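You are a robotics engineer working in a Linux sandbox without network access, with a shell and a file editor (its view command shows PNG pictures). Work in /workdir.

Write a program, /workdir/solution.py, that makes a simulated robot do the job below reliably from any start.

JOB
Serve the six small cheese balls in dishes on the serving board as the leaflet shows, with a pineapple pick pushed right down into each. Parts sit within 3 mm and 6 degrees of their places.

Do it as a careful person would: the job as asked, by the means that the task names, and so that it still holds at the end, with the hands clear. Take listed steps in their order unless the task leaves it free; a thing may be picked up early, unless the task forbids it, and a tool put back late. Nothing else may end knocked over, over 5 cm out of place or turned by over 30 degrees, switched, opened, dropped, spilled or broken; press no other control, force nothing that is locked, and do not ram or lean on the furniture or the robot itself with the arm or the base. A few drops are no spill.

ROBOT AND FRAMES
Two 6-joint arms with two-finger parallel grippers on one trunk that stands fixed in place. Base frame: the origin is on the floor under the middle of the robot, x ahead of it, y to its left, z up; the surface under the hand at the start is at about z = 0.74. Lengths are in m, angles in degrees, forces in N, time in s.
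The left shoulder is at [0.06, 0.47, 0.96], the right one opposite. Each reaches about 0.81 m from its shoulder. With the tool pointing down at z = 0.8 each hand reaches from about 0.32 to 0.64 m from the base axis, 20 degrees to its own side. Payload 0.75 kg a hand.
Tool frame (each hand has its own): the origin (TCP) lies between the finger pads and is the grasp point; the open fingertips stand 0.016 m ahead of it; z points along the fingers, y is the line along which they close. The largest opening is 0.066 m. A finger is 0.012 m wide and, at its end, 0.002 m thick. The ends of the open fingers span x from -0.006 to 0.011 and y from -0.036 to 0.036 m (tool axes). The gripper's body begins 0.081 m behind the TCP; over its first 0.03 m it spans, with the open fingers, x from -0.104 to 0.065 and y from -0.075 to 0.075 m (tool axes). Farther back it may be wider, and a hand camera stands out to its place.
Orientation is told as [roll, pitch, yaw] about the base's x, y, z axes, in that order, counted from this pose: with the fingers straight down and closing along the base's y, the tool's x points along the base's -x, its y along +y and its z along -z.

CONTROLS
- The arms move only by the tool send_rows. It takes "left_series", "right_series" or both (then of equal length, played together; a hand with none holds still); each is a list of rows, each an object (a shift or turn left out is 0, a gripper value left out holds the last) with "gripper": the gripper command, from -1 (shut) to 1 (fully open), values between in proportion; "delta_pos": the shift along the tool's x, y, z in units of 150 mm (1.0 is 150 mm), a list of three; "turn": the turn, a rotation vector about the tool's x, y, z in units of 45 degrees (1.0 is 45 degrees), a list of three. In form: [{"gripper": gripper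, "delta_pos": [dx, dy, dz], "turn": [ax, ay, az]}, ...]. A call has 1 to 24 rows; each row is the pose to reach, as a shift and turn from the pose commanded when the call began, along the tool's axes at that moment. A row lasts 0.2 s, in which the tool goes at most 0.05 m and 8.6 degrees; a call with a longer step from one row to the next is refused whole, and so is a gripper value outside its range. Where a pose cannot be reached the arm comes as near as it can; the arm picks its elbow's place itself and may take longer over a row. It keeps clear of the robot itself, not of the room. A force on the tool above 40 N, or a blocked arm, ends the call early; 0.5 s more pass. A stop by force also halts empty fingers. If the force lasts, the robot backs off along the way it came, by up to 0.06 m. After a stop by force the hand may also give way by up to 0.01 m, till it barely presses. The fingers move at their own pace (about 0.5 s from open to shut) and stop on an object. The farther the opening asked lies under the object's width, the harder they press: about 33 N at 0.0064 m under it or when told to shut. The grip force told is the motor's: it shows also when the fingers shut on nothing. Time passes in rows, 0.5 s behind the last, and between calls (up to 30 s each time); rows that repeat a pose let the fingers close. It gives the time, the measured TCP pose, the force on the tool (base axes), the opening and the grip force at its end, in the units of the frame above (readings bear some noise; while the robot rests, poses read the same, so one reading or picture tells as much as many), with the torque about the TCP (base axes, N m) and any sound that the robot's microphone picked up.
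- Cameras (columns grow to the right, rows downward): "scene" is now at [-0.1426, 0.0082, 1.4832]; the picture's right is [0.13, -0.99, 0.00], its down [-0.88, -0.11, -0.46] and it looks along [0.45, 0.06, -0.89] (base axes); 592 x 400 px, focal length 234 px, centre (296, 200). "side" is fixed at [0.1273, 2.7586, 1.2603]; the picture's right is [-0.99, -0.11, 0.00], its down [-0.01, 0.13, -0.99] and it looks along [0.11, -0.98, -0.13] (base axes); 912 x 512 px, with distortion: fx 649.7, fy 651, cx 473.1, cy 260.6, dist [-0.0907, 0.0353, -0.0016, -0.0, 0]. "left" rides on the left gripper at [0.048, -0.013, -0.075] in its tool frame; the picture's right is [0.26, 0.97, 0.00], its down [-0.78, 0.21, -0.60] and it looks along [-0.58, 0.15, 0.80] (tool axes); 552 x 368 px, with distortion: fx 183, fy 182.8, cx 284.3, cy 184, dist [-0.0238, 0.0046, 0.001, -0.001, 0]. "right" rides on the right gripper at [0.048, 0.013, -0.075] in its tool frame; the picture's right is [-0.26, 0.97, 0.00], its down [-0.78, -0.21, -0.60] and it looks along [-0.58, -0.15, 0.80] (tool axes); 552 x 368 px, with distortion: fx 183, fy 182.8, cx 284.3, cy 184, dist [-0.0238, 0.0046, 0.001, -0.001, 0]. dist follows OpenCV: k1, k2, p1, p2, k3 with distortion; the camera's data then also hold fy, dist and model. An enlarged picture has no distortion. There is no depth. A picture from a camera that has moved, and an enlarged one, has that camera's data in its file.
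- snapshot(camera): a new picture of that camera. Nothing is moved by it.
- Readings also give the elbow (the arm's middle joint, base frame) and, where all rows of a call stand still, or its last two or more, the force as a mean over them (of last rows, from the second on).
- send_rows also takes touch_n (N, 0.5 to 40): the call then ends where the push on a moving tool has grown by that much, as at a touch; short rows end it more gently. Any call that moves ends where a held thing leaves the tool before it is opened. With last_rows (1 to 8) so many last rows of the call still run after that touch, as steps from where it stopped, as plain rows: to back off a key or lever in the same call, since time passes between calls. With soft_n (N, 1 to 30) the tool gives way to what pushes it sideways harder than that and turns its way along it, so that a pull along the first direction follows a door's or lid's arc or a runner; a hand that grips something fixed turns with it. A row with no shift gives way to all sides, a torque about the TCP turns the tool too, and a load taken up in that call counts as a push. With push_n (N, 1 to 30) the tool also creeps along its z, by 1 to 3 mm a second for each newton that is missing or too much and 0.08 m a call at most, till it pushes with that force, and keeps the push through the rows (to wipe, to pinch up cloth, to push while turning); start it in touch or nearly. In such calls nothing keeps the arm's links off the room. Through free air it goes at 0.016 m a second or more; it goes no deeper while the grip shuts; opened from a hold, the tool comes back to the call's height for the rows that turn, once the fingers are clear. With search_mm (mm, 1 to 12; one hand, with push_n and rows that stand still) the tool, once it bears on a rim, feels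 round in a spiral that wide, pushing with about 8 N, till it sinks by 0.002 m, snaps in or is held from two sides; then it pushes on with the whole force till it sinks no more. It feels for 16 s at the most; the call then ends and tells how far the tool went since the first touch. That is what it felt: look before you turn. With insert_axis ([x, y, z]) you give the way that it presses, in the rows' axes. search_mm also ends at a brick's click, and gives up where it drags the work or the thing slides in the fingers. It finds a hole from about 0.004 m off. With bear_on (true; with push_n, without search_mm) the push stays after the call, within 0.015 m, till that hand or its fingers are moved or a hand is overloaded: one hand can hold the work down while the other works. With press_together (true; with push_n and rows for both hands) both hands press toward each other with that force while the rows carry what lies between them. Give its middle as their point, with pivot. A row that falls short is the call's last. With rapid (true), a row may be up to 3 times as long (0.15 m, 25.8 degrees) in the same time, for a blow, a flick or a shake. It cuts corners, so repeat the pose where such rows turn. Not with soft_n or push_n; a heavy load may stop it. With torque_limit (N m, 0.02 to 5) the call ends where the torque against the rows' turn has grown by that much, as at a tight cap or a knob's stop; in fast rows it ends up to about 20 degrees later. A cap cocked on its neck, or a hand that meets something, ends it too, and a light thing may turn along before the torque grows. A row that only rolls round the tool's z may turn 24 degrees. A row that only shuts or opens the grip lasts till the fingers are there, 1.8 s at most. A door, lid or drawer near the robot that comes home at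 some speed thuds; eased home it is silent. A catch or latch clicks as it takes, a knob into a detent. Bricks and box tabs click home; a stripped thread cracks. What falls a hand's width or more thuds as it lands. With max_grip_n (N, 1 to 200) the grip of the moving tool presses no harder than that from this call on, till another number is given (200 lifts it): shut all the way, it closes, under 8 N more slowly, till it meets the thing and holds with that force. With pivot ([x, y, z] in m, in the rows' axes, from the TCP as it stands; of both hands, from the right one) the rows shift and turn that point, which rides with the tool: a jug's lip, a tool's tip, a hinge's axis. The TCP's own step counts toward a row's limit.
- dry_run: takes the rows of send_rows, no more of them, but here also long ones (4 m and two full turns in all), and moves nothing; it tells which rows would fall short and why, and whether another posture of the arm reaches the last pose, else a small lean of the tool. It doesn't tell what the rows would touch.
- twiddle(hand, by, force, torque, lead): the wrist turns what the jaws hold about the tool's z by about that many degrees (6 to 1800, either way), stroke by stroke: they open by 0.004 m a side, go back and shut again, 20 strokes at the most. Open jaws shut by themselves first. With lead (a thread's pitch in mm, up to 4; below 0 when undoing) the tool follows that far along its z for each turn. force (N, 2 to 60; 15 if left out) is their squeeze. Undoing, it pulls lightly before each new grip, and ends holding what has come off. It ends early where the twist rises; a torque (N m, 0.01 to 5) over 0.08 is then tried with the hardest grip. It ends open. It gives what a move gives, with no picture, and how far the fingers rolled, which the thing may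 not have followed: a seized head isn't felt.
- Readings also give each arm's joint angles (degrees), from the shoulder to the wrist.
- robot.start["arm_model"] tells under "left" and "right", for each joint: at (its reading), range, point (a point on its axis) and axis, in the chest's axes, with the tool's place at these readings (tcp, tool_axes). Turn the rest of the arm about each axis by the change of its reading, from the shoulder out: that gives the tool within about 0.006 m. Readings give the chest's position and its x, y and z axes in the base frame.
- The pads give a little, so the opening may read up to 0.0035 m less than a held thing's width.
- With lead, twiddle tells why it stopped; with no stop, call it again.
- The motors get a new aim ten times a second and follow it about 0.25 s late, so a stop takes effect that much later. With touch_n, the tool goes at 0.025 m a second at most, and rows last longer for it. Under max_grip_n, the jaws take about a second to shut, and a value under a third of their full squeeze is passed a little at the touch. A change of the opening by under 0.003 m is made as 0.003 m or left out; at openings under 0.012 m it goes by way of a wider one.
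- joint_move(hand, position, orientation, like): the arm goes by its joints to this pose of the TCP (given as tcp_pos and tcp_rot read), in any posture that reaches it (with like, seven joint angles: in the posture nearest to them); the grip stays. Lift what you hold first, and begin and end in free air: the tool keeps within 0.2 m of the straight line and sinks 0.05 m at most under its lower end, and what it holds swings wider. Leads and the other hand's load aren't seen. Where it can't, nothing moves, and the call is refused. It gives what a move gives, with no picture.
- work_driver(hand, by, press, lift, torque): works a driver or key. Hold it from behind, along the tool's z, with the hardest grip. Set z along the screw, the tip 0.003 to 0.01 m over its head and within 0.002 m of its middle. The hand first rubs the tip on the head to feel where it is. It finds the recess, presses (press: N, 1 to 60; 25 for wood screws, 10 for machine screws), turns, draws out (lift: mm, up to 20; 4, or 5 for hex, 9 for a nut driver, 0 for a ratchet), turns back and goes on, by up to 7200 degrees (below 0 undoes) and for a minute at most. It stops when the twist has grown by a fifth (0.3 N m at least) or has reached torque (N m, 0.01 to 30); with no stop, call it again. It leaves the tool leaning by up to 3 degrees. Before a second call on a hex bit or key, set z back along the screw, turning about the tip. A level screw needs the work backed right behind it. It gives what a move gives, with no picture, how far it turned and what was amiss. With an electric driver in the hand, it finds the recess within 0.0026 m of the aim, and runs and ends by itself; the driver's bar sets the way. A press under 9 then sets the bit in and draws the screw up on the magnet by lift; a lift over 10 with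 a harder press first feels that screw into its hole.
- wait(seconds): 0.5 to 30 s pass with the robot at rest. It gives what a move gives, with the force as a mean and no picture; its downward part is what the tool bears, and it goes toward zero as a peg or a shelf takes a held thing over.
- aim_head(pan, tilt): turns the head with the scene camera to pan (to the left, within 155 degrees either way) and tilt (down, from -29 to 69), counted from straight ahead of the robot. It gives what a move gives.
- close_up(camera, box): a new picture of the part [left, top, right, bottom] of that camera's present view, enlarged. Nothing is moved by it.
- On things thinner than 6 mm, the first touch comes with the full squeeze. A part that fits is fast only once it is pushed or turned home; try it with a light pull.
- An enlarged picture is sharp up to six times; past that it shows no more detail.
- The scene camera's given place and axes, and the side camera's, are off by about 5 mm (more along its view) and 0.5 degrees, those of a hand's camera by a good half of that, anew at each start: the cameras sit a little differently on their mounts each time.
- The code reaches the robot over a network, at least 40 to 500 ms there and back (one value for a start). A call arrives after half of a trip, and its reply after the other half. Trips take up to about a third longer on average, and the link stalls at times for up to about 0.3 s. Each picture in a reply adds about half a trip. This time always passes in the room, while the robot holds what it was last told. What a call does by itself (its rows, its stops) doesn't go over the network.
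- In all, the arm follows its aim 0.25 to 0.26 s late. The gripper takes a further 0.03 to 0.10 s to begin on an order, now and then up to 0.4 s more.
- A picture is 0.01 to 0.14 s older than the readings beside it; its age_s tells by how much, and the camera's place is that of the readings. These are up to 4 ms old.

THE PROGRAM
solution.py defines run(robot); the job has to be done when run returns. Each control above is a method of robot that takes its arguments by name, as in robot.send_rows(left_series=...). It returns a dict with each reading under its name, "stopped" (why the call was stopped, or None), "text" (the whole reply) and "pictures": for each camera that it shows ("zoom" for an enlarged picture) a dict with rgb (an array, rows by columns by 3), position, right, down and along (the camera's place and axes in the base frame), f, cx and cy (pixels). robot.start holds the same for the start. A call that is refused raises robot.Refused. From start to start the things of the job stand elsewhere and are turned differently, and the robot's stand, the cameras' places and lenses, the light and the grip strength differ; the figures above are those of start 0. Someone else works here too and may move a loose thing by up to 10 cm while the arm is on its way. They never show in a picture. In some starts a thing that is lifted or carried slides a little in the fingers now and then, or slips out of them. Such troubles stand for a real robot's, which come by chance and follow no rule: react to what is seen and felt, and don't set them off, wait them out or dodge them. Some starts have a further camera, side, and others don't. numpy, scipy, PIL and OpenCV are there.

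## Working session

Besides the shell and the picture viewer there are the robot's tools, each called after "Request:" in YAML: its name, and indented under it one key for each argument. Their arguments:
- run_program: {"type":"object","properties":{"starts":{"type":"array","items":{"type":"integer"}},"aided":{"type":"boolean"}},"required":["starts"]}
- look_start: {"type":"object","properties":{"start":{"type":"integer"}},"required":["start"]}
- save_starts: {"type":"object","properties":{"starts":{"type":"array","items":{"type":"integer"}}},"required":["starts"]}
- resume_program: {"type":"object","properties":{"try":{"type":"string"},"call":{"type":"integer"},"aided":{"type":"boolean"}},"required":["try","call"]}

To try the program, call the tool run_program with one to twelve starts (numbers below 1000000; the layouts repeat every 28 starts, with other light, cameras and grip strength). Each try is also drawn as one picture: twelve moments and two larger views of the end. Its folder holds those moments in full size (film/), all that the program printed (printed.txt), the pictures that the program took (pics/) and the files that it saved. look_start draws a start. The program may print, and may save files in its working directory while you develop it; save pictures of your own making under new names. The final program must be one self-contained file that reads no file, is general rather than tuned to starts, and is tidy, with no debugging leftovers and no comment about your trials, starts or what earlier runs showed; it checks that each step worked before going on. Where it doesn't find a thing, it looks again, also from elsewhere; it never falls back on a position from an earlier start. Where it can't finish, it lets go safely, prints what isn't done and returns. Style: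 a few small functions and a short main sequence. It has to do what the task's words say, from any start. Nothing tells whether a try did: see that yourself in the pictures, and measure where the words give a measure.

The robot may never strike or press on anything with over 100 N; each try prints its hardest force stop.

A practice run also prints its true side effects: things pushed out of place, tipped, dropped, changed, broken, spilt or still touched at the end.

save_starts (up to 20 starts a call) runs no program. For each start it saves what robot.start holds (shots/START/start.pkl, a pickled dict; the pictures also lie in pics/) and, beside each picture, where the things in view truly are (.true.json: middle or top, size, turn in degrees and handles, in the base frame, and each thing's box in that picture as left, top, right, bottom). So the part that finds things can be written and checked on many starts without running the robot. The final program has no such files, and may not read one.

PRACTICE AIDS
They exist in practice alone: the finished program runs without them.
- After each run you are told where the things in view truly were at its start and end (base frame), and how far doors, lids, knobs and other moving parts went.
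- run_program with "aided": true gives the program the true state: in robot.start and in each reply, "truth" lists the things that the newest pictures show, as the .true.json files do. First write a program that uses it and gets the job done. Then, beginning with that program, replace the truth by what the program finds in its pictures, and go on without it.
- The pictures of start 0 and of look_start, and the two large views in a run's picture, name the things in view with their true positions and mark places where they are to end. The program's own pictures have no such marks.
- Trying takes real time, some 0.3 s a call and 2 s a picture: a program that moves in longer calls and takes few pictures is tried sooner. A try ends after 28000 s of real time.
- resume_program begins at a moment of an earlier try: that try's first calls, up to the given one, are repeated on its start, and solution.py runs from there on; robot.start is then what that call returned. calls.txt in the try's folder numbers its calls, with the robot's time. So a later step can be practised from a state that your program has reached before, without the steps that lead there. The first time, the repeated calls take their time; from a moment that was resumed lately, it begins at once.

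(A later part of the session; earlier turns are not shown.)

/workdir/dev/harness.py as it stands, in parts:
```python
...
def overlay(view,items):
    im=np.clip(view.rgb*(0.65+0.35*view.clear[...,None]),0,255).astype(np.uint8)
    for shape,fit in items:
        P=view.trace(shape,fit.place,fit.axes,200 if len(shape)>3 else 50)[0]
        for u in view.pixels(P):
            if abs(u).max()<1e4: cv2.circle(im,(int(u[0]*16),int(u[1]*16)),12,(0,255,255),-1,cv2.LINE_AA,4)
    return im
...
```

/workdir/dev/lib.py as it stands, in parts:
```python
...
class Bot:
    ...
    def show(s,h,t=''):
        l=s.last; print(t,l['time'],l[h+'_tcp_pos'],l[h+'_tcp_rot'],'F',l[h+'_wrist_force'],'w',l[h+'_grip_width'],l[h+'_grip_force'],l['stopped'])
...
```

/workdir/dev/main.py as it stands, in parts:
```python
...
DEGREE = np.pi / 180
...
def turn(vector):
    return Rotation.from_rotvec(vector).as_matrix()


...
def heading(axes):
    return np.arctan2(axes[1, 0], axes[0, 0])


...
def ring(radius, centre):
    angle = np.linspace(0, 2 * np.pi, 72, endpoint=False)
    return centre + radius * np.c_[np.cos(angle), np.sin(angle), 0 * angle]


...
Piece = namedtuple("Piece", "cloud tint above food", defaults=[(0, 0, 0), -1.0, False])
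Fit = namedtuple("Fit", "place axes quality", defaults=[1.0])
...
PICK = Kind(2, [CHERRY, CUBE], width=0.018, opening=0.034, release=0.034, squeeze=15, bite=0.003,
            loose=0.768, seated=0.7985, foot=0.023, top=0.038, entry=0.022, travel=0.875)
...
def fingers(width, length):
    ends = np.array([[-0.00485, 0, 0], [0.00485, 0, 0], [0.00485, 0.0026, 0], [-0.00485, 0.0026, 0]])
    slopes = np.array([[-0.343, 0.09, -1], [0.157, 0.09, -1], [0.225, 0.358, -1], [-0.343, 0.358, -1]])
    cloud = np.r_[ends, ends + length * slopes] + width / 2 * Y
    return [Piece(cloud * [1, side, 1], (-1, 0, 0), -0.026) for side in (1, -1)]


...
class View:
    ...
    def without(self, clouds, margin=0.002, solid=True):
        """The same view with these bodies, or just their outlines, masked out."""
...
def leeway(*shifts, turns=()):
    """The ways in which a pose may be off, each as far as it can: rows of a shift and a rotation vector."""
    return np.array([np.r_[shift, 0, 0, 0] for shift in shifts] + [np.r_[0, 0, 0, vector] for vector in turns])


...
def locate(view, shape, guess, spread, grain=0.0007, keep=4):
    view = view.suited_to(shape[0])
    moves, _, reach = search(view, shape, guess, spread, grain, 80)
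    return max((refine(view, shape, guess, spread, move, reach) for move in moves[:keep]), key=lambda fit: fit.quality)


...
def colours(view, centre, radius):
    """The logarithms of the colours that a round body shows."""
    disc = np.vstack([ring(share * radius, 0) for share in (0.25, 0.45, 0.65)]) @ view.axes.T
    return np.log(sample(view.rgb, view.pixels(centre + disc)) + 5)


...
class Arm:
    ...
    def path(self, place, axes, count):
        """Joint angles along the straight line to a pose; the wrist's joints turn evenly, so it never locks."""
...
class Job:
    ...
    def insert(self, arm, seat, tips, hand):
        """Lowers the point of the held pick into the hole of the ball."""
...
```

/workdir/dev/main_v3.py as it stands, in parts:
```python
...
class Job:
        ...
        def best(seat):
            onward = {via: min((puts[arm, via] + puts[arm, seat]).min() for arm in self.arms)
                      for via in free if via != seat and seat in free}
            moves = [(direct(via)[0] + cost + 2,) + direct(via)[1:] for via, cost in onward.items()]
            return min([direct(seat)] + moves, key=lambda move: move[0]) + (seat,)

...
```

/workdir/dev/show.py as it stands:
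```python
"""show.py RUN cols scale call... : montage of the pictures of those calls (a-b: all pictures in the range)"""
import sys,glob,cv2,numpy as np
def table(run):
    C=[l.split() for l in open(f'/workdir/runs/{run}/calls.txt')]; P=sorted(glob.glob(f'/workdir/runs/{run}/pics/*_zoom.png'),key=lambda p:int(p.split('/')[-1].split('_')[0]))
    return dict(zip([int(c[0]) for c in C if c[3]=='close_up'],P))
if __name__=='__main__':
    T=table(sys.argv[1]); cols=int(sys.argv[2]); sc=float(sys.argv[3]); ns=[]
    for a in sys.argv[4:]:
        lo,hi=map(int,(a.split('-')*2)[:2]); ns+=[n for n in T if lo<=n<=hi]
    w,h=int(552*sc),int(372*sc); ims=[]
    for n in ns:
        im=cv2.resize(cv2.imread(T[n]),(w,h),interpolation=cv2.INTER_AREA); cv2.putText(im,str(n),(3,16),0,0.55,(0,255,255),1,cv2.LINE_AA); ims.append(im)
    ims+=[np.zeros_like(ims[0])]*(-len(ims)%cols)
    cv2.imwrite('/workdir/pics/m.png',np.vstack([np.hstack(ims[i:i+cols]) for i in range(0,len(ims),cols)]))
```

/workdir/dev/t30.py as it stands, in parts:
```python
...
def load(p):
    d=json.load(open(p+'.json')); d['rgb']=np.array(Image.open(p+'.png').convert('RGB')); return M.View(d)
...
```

View /workdir/pics/m.png

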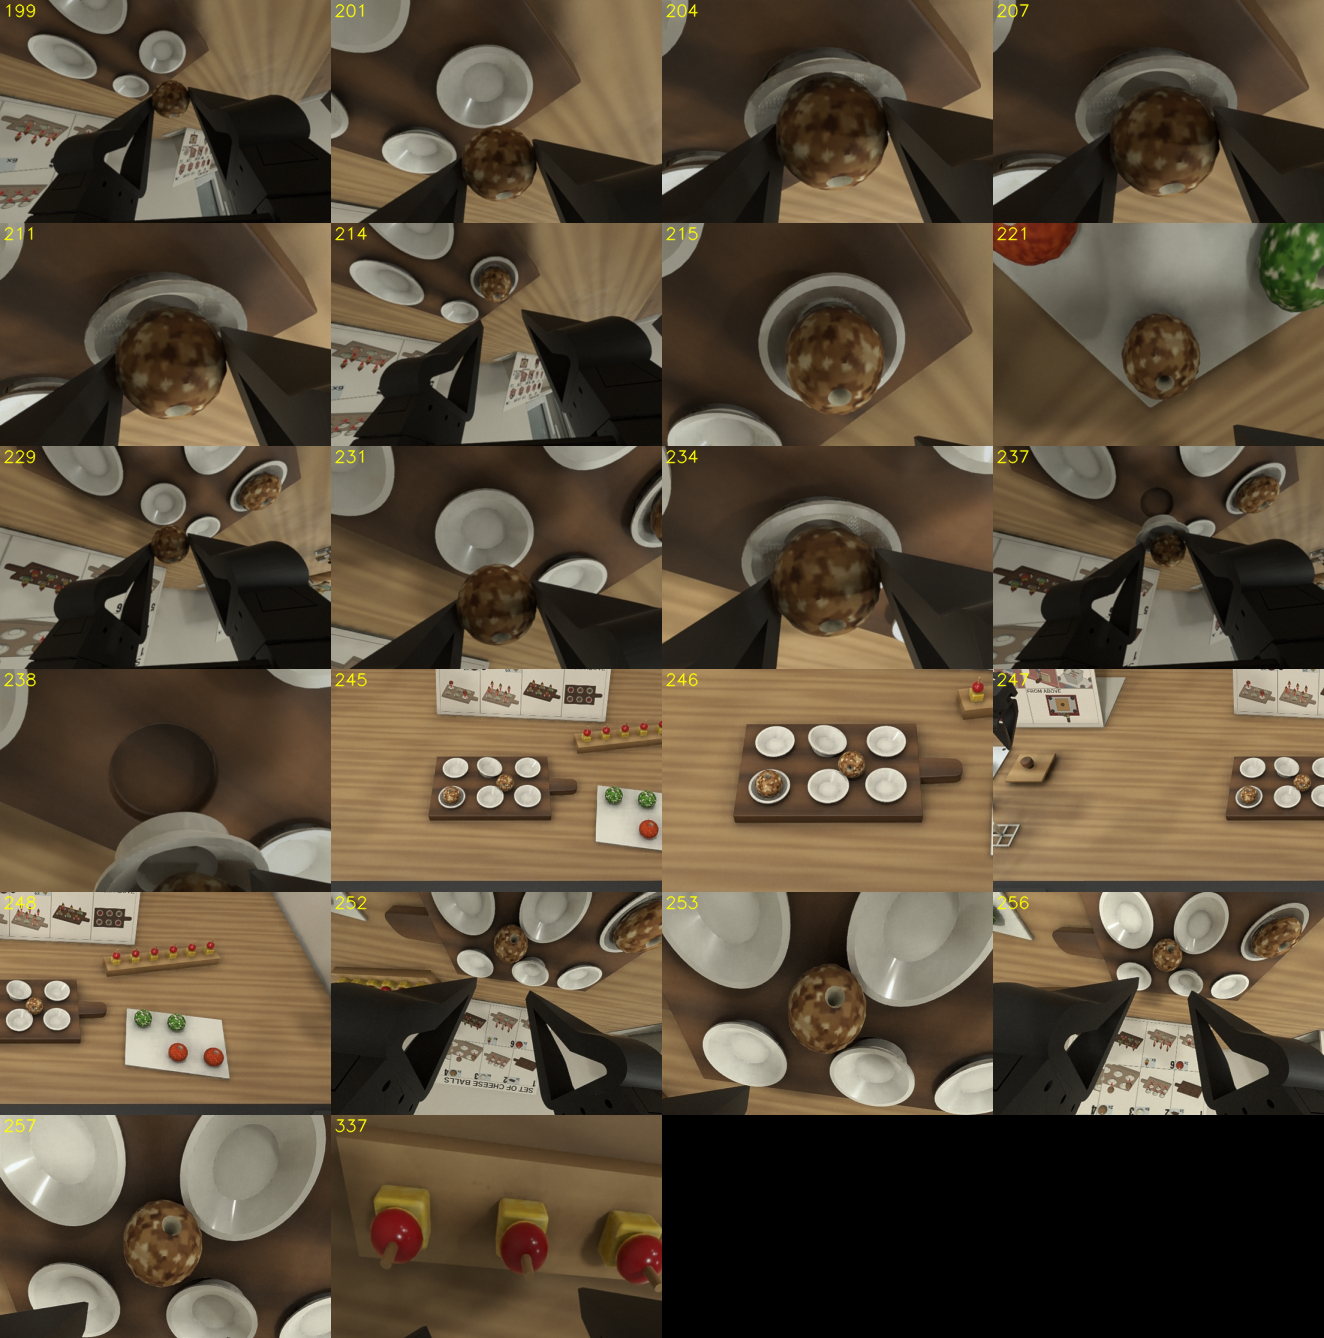

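```bash
cd /workdir; python3 dev/show.py 028_start281 2 1.25 234 237 211 214; sed -n 228,244p runs/028_start281/calls.txt | tr '\n' ';'
```

```text
228 471.6 s send_rows;229 471.9 s close_up;230 473.9 s send_rows;231 474.2 s close_up;232 477.3 s send_rows;233 479.3 s send_rows;234 479.5 s close_up;235 481.6 s send_rows;236 484.1 s send_rows;237 484.4 s close_up;238 485.0 s close_up;239 486.4 s send_rows;240 489.1 s send_rows;241 491.0 s send_rows;242 495.6 s send_rows;243 500.2 s send_rows;244 501.2 s joint_move;
```

View /workdir/pics/m.png

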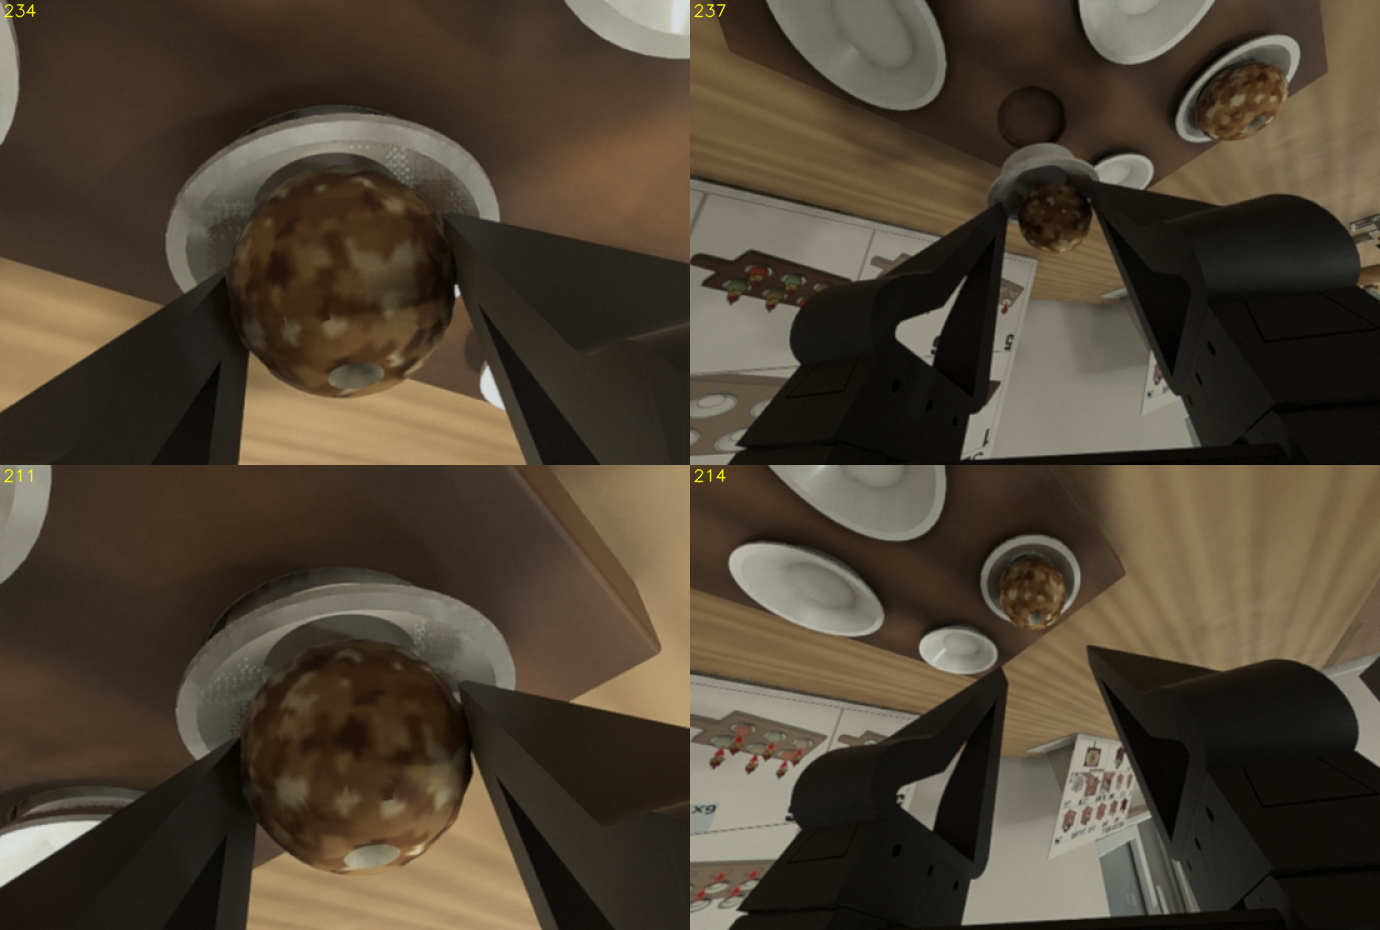

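```bash
cd /workdir; python3 - <<'EOF'
import glob,re,numpy as np
np.set_printoptions(suppress=True,precision=1,linewidth=170)
R=[]
for f in glob.glob('runs/02[2-7]*/out.txt'):
    for l in open(f):
        m=re.match(r'   (\d+) grip 41.0 -> ([\d.]+) at \[(.*?)\]',l)
        if m: R.append((float(m.group(2)),float(m.group(3).split()[2]),f,int(m.group(1))))
A=np.array([r[:2] for r in R]); print(len(A)); print('width',np.quantile(A[:,0],[0,.02,.1,.5,.9,1])); print('z',np.quantile(A[:,1],[0,.02,.1,.25,.5,.9,1]))
print(sorted(R,key=lambda r:r[1])[:8]); print(sorted(R)[:5])
EOF
python3 dev/show.py 028_start300 6 0.4 60-200
```

```text
271
width [37.4 40.3 40.5 41.  41.4 41.6]
z [768.8 770.  771.3 772.1 773.1 775.1 805.8]
[(40.0, 768.8, 'runs/026_start19/out.txt', 602), (40.7, 769.0, 'runs/026_start9/out.txt', 507), (40.7, 769.5, 'runs/027_start1/out.txt', 477), (39.3, 769.8, 'runs/022_start24/out.txt', 420), (40.2, 769.9, 'runs/026_start14/out.txt', 366), (37.4, 770.0, 'runs/026_start1/out.txt', 436), (40.7, 770.1, 'runs/026_start7/out.txt', 933), (40.7, 770.3, 'runs/026_start13/out.txt', 226)]
[(37.4, 770.0, 'runs/026_start1/out.txt', 436), (39.3, 769.8, 'runs/022_start24/out.txt', 420), (40.0, 768.8, 'runs/026_start19/out.txt', 602), (40.2, 769.9, 'runs/026_start14/out.txt', 366), (40.3, 771.4, 'runs/022_start4/out.txt', 251)]
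```

View /workdir/runs/028_start300/film.png

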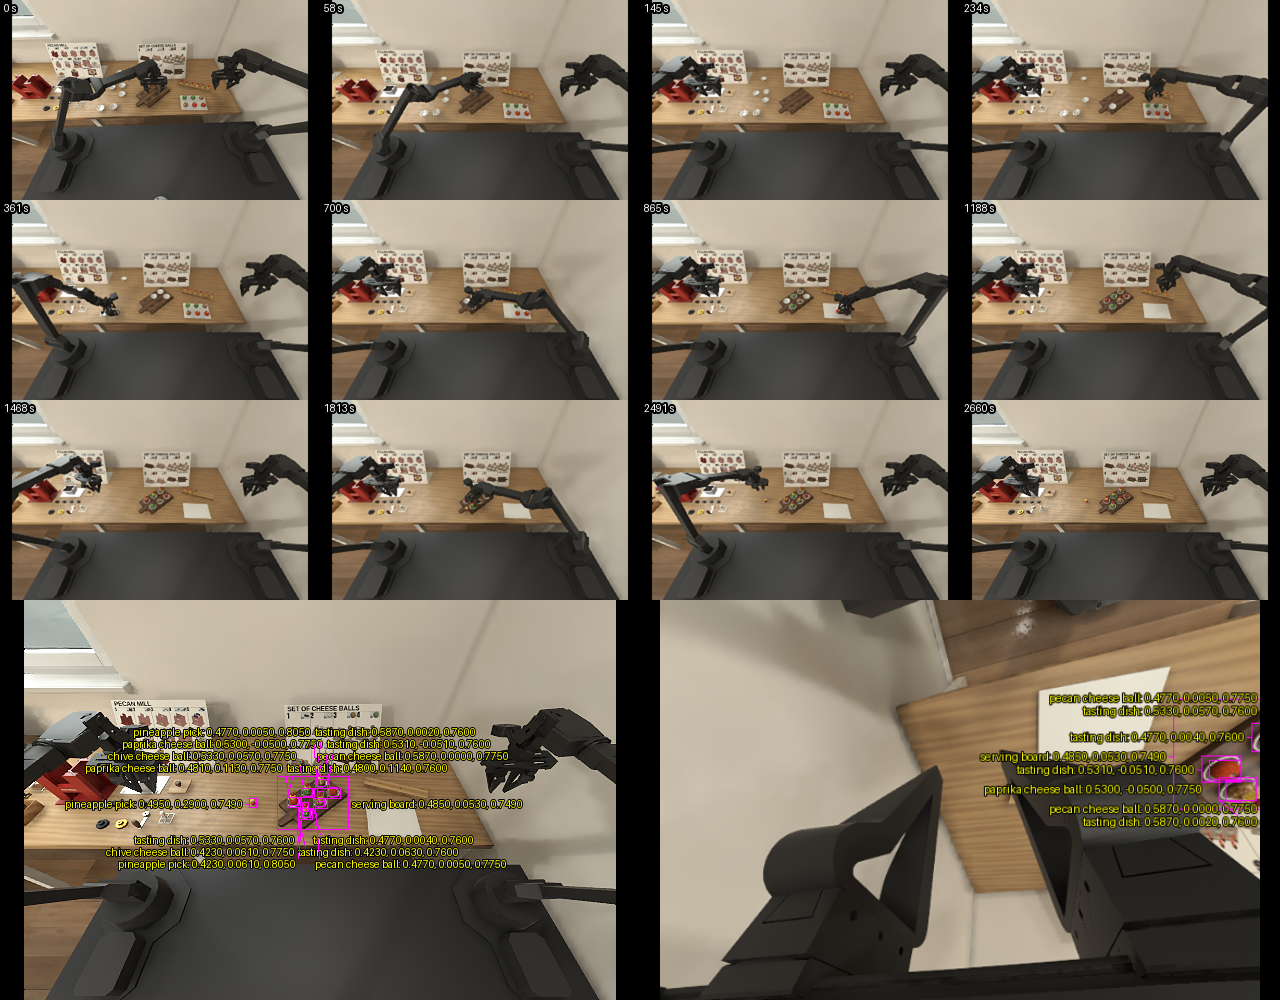

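```bash
cd /workdir; awk '$4=="joint_move"{printf "%s:%d ",$1,$2}' runs/028_start300/calls.txt; python3 dev/show.py 028_start300 8 0.33 880-1130
```

```text
1:2 2:3 32:78 57:139 103:229 127:275 162:342 212:435 250:530 358:719 403:795 457:895 483:944 526:1017 621:1193 654:1254 686:1317 708:1366 729:1413 760:1472 792:1536 816:1586 853:1657 887:1727 969:1867 992:1909 1015:1958 1032:1998 1064:2057 1072:2075 1076:2086 1104:2158 1129:2225 1157:2292 1182:2354 1205:2413 1230:2475 1257:2540 1282:2600 1306:2659 
```

View /workdir/pics/m.png

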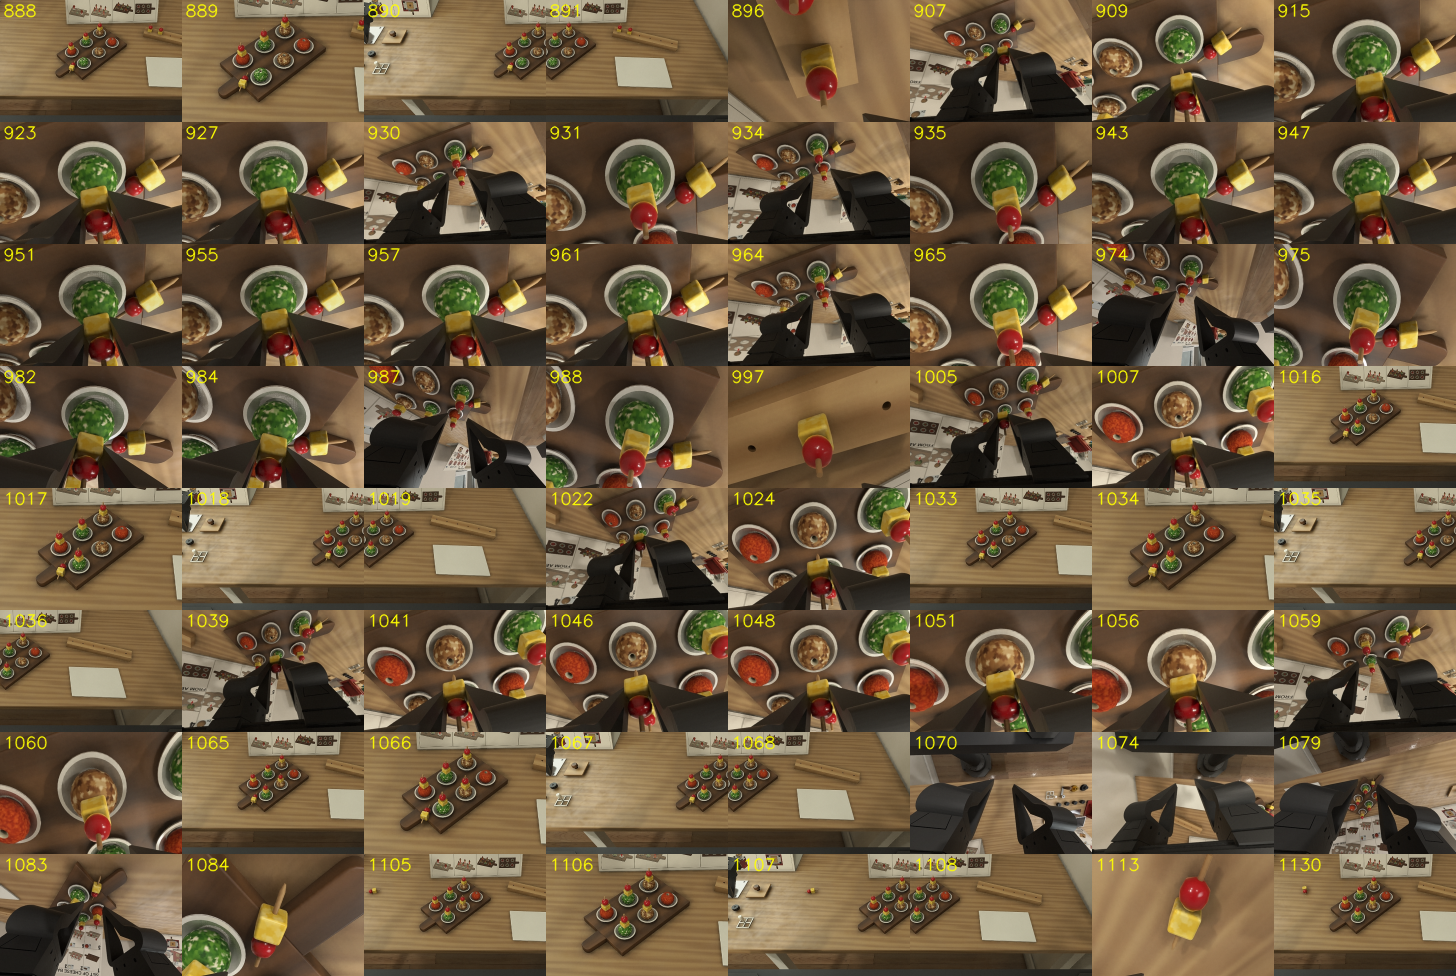

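```bash
cd /workdir; cut -c1-110 runs/028_start300/printed.txt | cat -n; python3 dev/show.py 028_start300 8 0.33 1113-1306 845-887
```

```text
     1	Trouble: stopped in row 7 (left hand): the held thing left the tool; the commanded pose is now the measured on
     2	Trouble: no hand can bring the dish to its seat
     3	Trouble: no hand can bring the dish to its seat
     4	Trouble: no hand can bring the dish to its seat
     5	Trouble: the pick misses the hole
     6	Trouble: the pick misses the hole
     7	Trouble: the pick misses the hole
     8	Trouble: the pick misses the hole
     9	Trouble: stopped in row 6 (right hand): the force on the tool passed its limit at 40 N (the readings are from 
    10	Trouble: stopped in row 6 (left hand): the force on the tool passed its limit at 40 N (the readings are from a
    11	Trouble: the hand does not get there
    12	Trouble: the hand does not get there
    13	Not done: pick on 1 seats, and what follows.
```

View /workdir/pics/m.png

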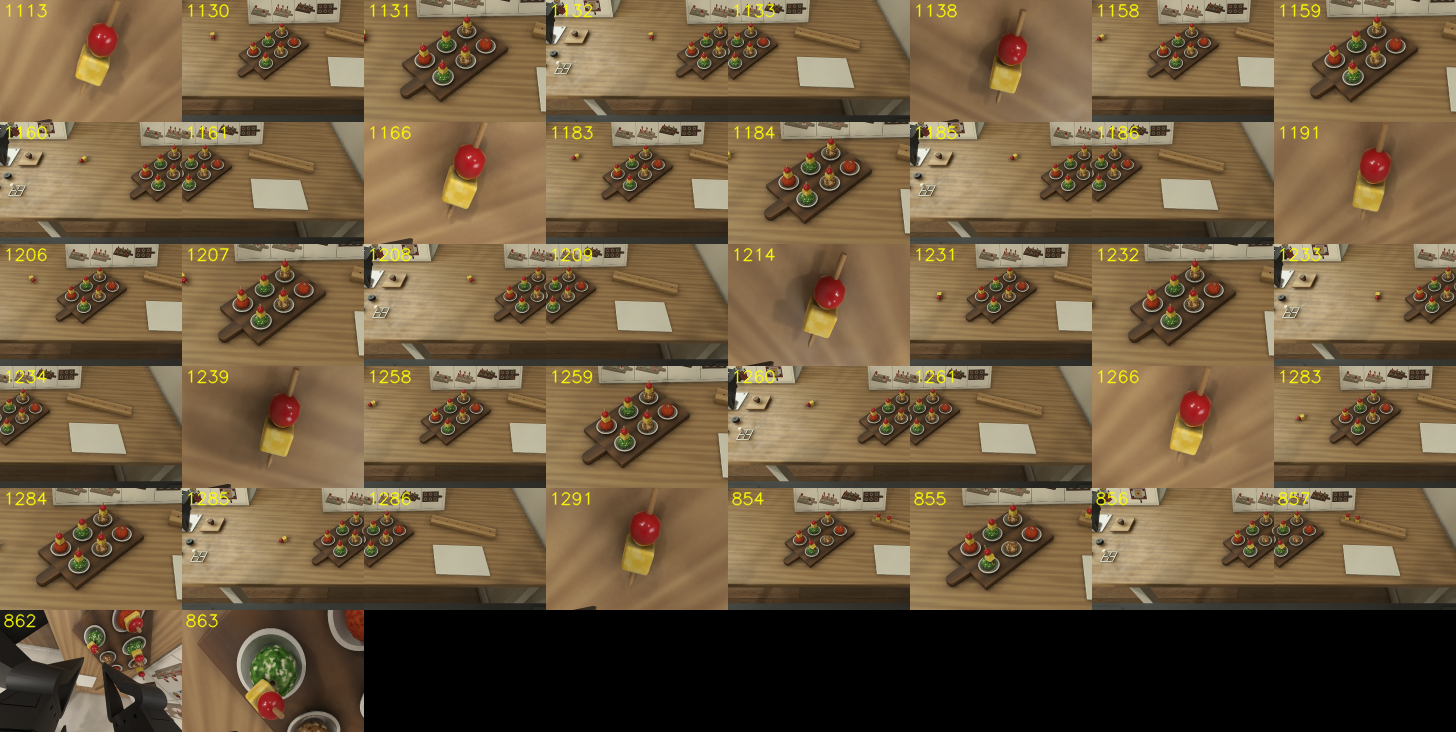

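```bash
cd /workdir; python3 dev/show.py 028_start300 5 0.5 692-728 735-759 766-791 798-815 822-852
```

```text
(no output)
```

View /workdir/pics/m.png

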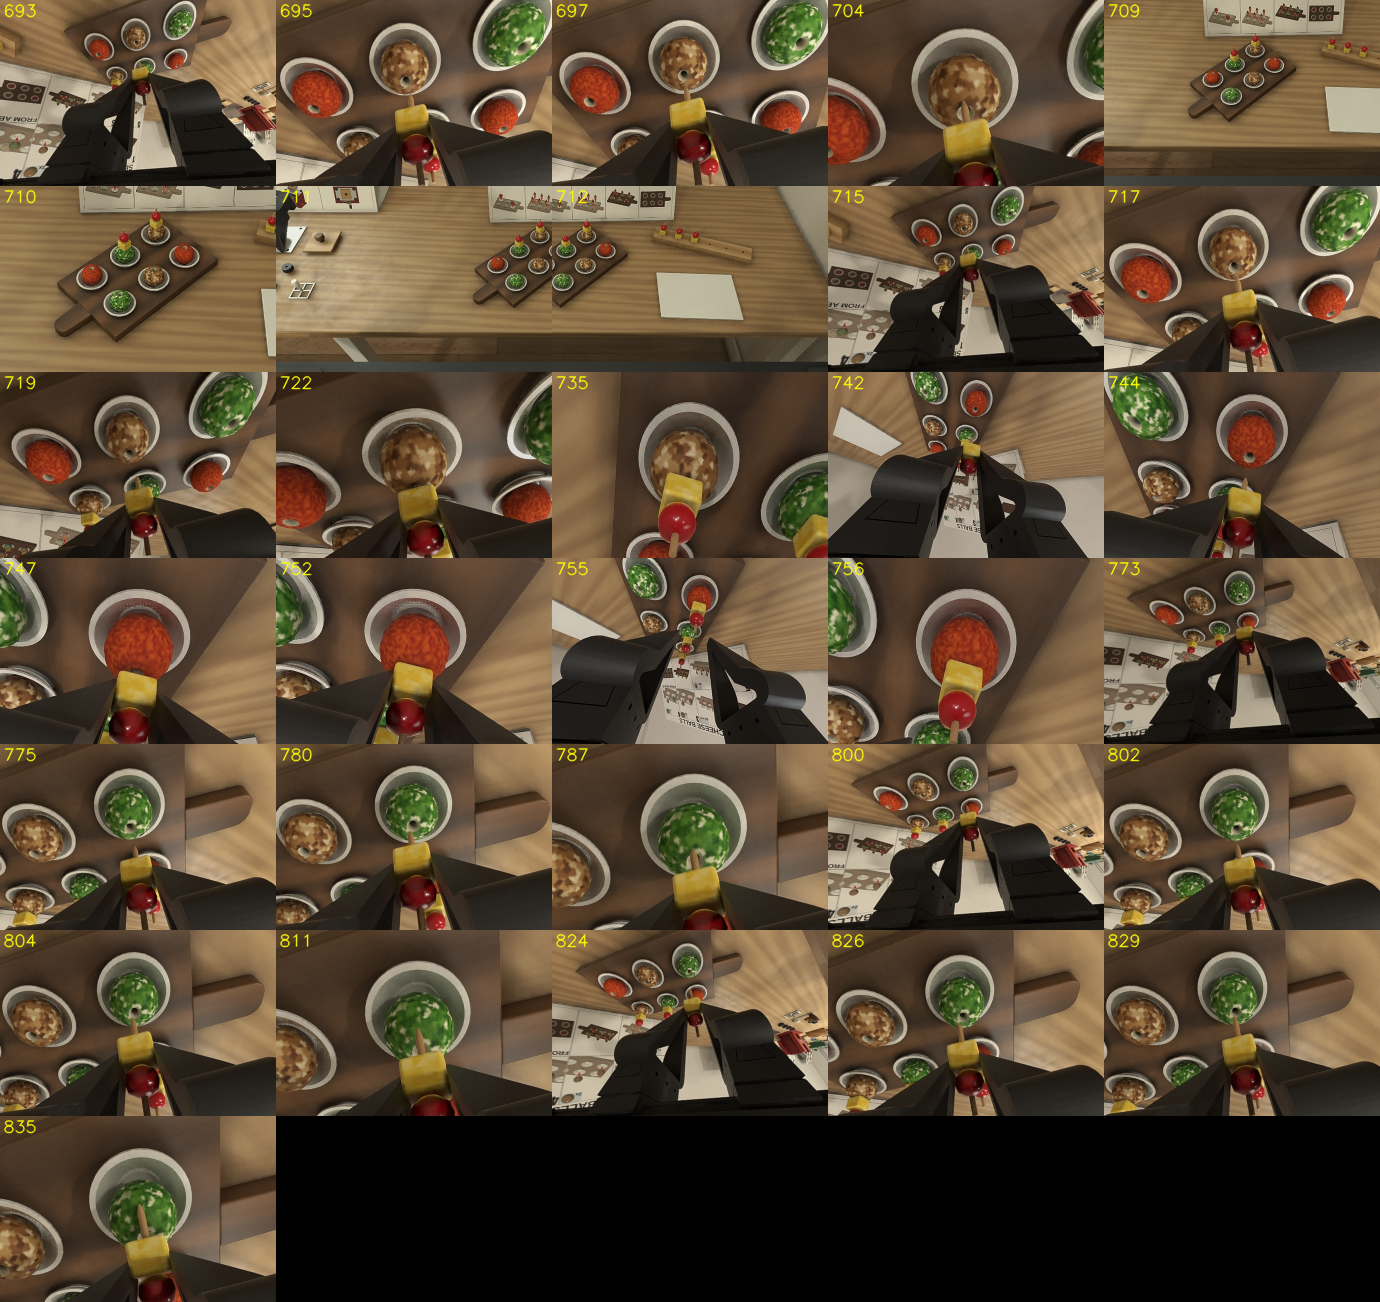

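```bash
cd /workdir; python3 dev/show.py 028_start300 3 0.85 695 697 775 780 744 717; cat runs/028_start300/pics/$(python3 -c "
import sys; sys.path.insert(0,'dev'); import show; print(show.table('028_start300')[695].split('/')[-1][:-4])").json; grep -n "stick\|STICK" dev/*.py | head
```

```text
{"position": [0.4228, -0.0404, 0.9077], "right": [-0.4511, 0.8811, 0.1421], "down": [0.5792, 0.1679, 0.7978], "along": [0.679, 0.4422, -0.586], "f": 370.0, "cx": 277.0, "cy": 321.2, "age_s": 0.045}
```

View /workdir/pics/m.png

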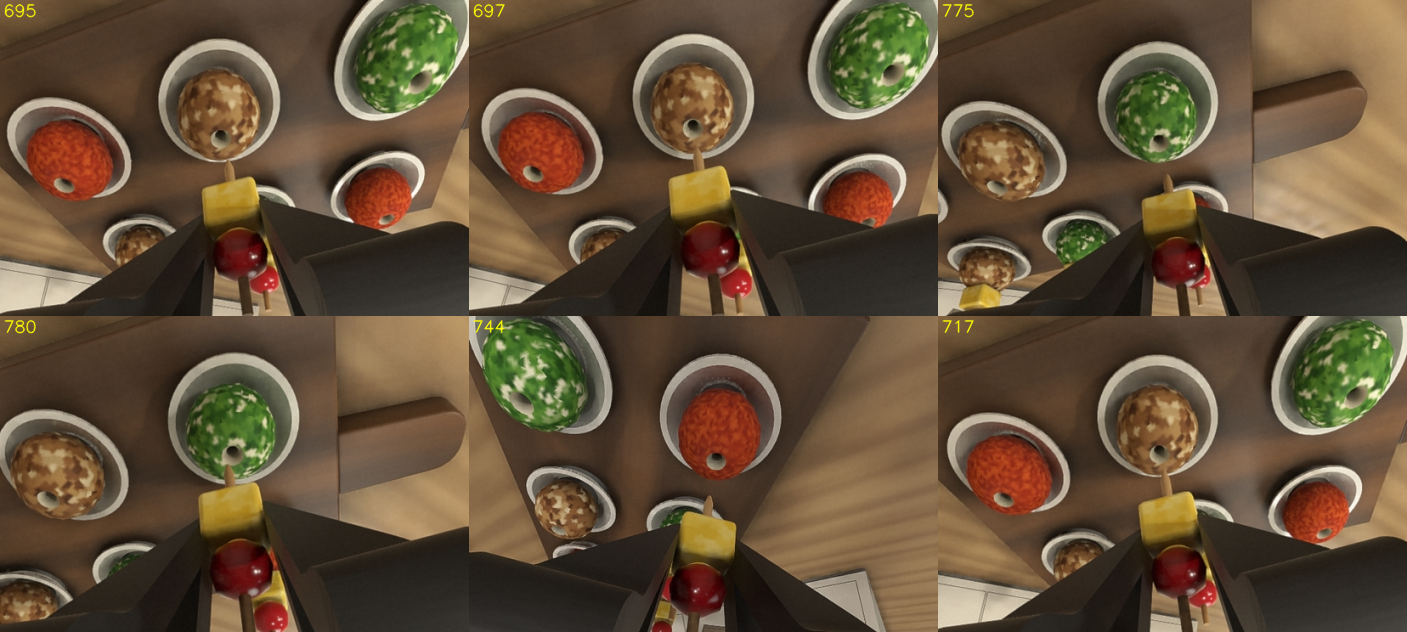

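```bash
cd /workdir; cat > dev/t36.py <<'EOF'
import sys; sys.path.insert(0,'/workdir/dev')
import numpy as np, cv2, main as M, show, harness as H
from t30 import load
from main import X,Y,Z,DEGREE,Piece,ring,Fit,leeway,locate,turn
np.set_printoptions(suppress=True,precision=1,linewidth=190)
MOUNT={'right':(np.array([.048,.013,-.075]),np.array([[-.26,.97,0],[-.78,-.21,-.6],[-.58,-.15,.8]]).T),'left':(np.array([.048,-.013,-.075]),np.array([[.26,.97,0],[-.78,.21,-.6],[-.58,.15,.8]]).T)}
def hand(v,side):
    e,A=MOUNT[side]; U,_,V=np.linalg.svd(A); ax=v.axes@(U@V).T; return v.eye-ax@e+ax@M.TIP,ax
POINT=Piece(np.r_[ring(0.0014,-0.0085*Z),ring(0.0014,-0.0175*Z),ring(0.0002,-0.0232*Z)],food=True)
TOP=Piece(np.r_[ring(0.0014,0.024*Z),ring(0.0014,0.038*Z)],food=True)
if __name__=='__main__':
  run=sys.argv[1]; T=show.table(run); ims=[]
  for a in sys.argv[2:]:
    side={'l':'left','r':'right'}[a[0]]; n=int(a[1:]); v=load(T[n][:-4]); p,ax=hand(v,side)
    f=locate(v,M.fingers(0.017,0.03),Fit(p,ax),leeway(*0.008*M.LEVEL),0.0012); p=f.place
    v=v.without([p+q.cloud@ax.T for q in M.fingers(0.017,0.075)])
    x,y,z=ax.T; up=turn(M.heading(ax@M.DOWN)*Z); print(n,'fingers q%.2f'%f.quality,'lean %.0f'%np.degrees(np.arccos(-z[2])))
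    for name,shape in (('plain',M.PICK.shape),('stick',M.PICK.shape+[POINT]),('both ',M.PICK.shape+[POINT,TOP])):
        F=[locate(v,shape,Fit(p-0.003*z,turn(t*DEGREE*y)@up),leeway(0.007*x,0.002*y,0.007*z)) for t in range(-20,21,4)]
        b=max(F,key=lambda f:f.quality); print('   ',name,np.array([100*f.quality for f in F]).round().astype(int),'best',(np.argmax([f.quality for f in F])-5)*4,ax.T@(b.place-p)*1e3)
        if name!='stick': ims.append(H.overlay(v,[(shape,b)])[130:368,150:400])
  ims=[cv2.resize(i,None,fx=1.4,fy=1.4) for i in ims]; ims+=[0*ims[0]]*(-len(ims)%4)
  cv2.imwrite('pics/m.png',np.vstack([np.hstack(ims[i:i+4]) for i in range(0,len(ims),4)])[...,::-1])
EOF
python3 dev/t36.py 028_start300 r695 r697 r775 r780 l744 r717
```

```text
695 fingers q0.62 lean 19
    plain [45 54 54 52 35 29 35 35 22 29 29] best -16 [ 1.8  0.4 -0.3]
    stick [47 51 55 50 34 31 37 32 25 19 20] best -12 [1.3 0.3 0.5]
    both  [33 46 45 42 39 35 32 34 32 25 21] best -16 [ 1.8 -0.   0. ]
697 fingers q0.56 lean 12
    plain [40 41 46 60 62 56 47 35 40 40 34] best -4 [0.8 0.1 2.5]
    stick [40 40 47 59 62 51 42 33 37 38 28] best -4 [1.1 0.2 1.3]
    both  [31 34 36 47 48 44 36 35 36 37 33] best -4 [ 2.5 -0.1 -2.2]
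775 fingers q0.63 lean 23
    plain [60 59 48 42 39 41 39 35 27 22 15] best -20 [ 0.6  0.  -1.6]
    stick [59 59 48 43 39 42 41 34 28 21 11] best -20 [ 0.5  0.  -1.5]
    both  [50 52 41 29 36 38 36 33 29 28 20] best -16 [ 0.8 -0.4 -1.7]
780 fingers q0.53 lean 12
    plain [39 41 52 56 56 49 49 40 35 41 26] best -8 [ 0.7  0.1 -2. ]
    stick [41 40 52 56 55 48 45 38 30 36 19] best -8 [ 0.6  0.1 -1.9]
    both  [27 27 42 44 48 39 40 35 29 27 25] best -4 [ 1.8 -0.1 -4.5]
744 fingers q0.47 lean 23
    plain [46 51 46 41 38 54 54 49 36 42 31] best 0 [-1.2  0.8 -1.5]
    stick [46 49 40 41 40 52 49 46 43 40 34] best 0 [-1.2  0.8 -1.6]
    both  [38 44 36 39 41 49 47 40 35 30 23] best 0 [-1.2  0.9 -1.5]
717 fingers q0.51 lean 19
    plain [46 51 61 62 51 35 34 39 38 38 33] best -8 [ 0.7 -0.2  2.6]
    stick [45 51 60 57 48 37 33 36 36 29 23] best -12 [1.3 0.  0.9]
    both  [30 38 53 49 44 33 37 35 35 35 29] best -12 [ 1.6 -0.2  0.1]
```

View /workdir/pics/m.png

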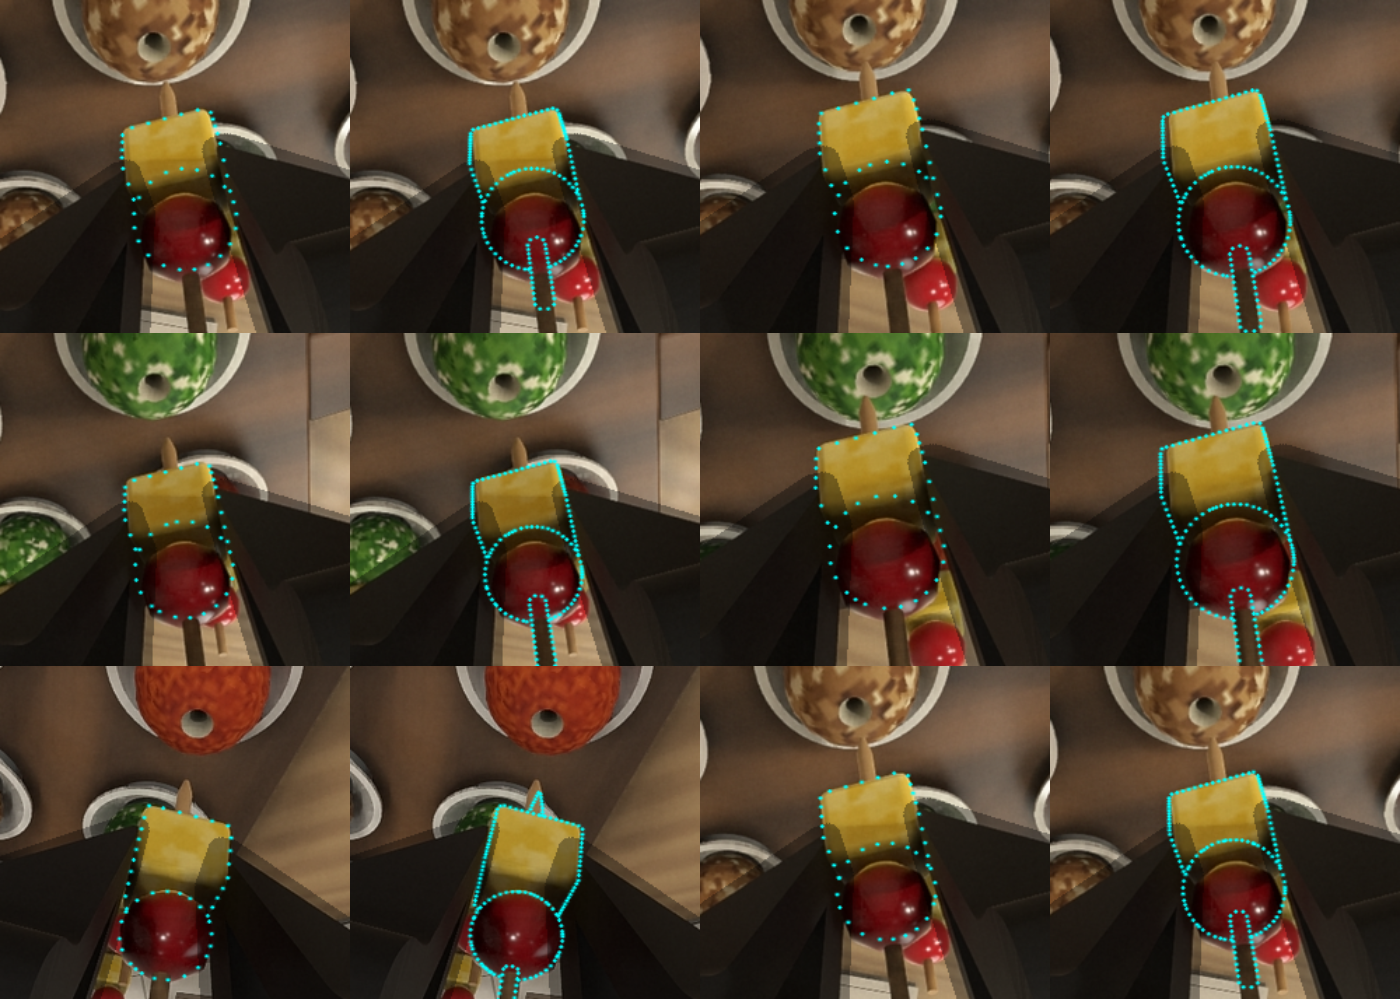

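```bash
cd /workdir; nproc; cat > dev/t37.py <<'EOF'
"""collect pictures of a pick in the fingers at aiming height"""
import sys; sys.path.insert(0,'/workdir/dev')
import numpy as np, glob, json, pickle, main as M, show
from t30 import load
from t36 import hand
from main import *
from multiprocessing import Pool
def one(run):
    out=[]; T=show.table(run); truth={}
    try:
        L=pickle.load(open(f'runs/{run}/log.pkl','rb'))
    except Exception: L=None
    for n,p in T.items():
        d=json.load(open(p[:-4]+'.json'))
        if not (0.87<d['position'][2]<0.96 and 250<d['f']<520): continue
        v=load(p[:-4]); best=None
        for side in ('left','right'):
            at,ax=hand(v,side)
            if not 0.82<at[2]<0.855 or abs(ax[2,1])>0.1: continue
            try: f=locate(v,fingers(0.017,0.03),Fit(at,ax),leeway(*0.008*LEVEL),0.0012)
            except Trouble: continue
            if best is None or f.quality>best[1].quality: best=side,f
        if best and best[1].quality>0.35:
            side,f=best; logs=colours(v,f.place+0.014*Z,0.007); r,g,b=np.median(logs,0)
            if r-g>0.5:
                t=None
                if L and L[n-1][2].get('truth'):
                    P=[t for t in L[n-1][2]['truth'] if 'pineapple' in t['name'] and t['centre'][2]>0.82]
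                    t=P[0]['tilt'] if P else None
                out.append(dict(run=run,n=n,pic=p[:-4],side=side,place=f.place,axes=f.axes,q=float(f.quality),tilt=t))
    return out
if __name__=='__main__':
    runs=[r.split('/')[-1] for r in sorted(glob.glob('runs/02[23678]_*'))]
    with Pool(4) as p: D=sum(p.map(one,runs,1),[])
    pickle.dump(D,open('dev/held.pkl','wb')); print(len(runs),len(D))
    print(sorted(d['tilt'] for d in D if d['tilt'] is not None))
EOF
OMP_NUM_THREADS=1 timeout 570 python3 dev/t37.py
```

```text
2
54 321
[0, 0, 0, 0, 0, 0, 0, 0, 0, 0, 0, 0, 0, 0, 0, 0, 0, 0, 0, 0, 0, 0, 0, 0, 0, 0, 0, 0, 0, 0, 0, 0, 1, 1, 1, 1, 1, 1, 1, 1, 1, 1, 1, 1, 1, 1, 1, 1, 1, 1, 1, 1, 1, 1, 1, 1, 1, 1, 1, 1, 1, 1, 1, 1, 1, 1, 1, 2, 2, 2, 2, 4, 4, 6, 8]
```

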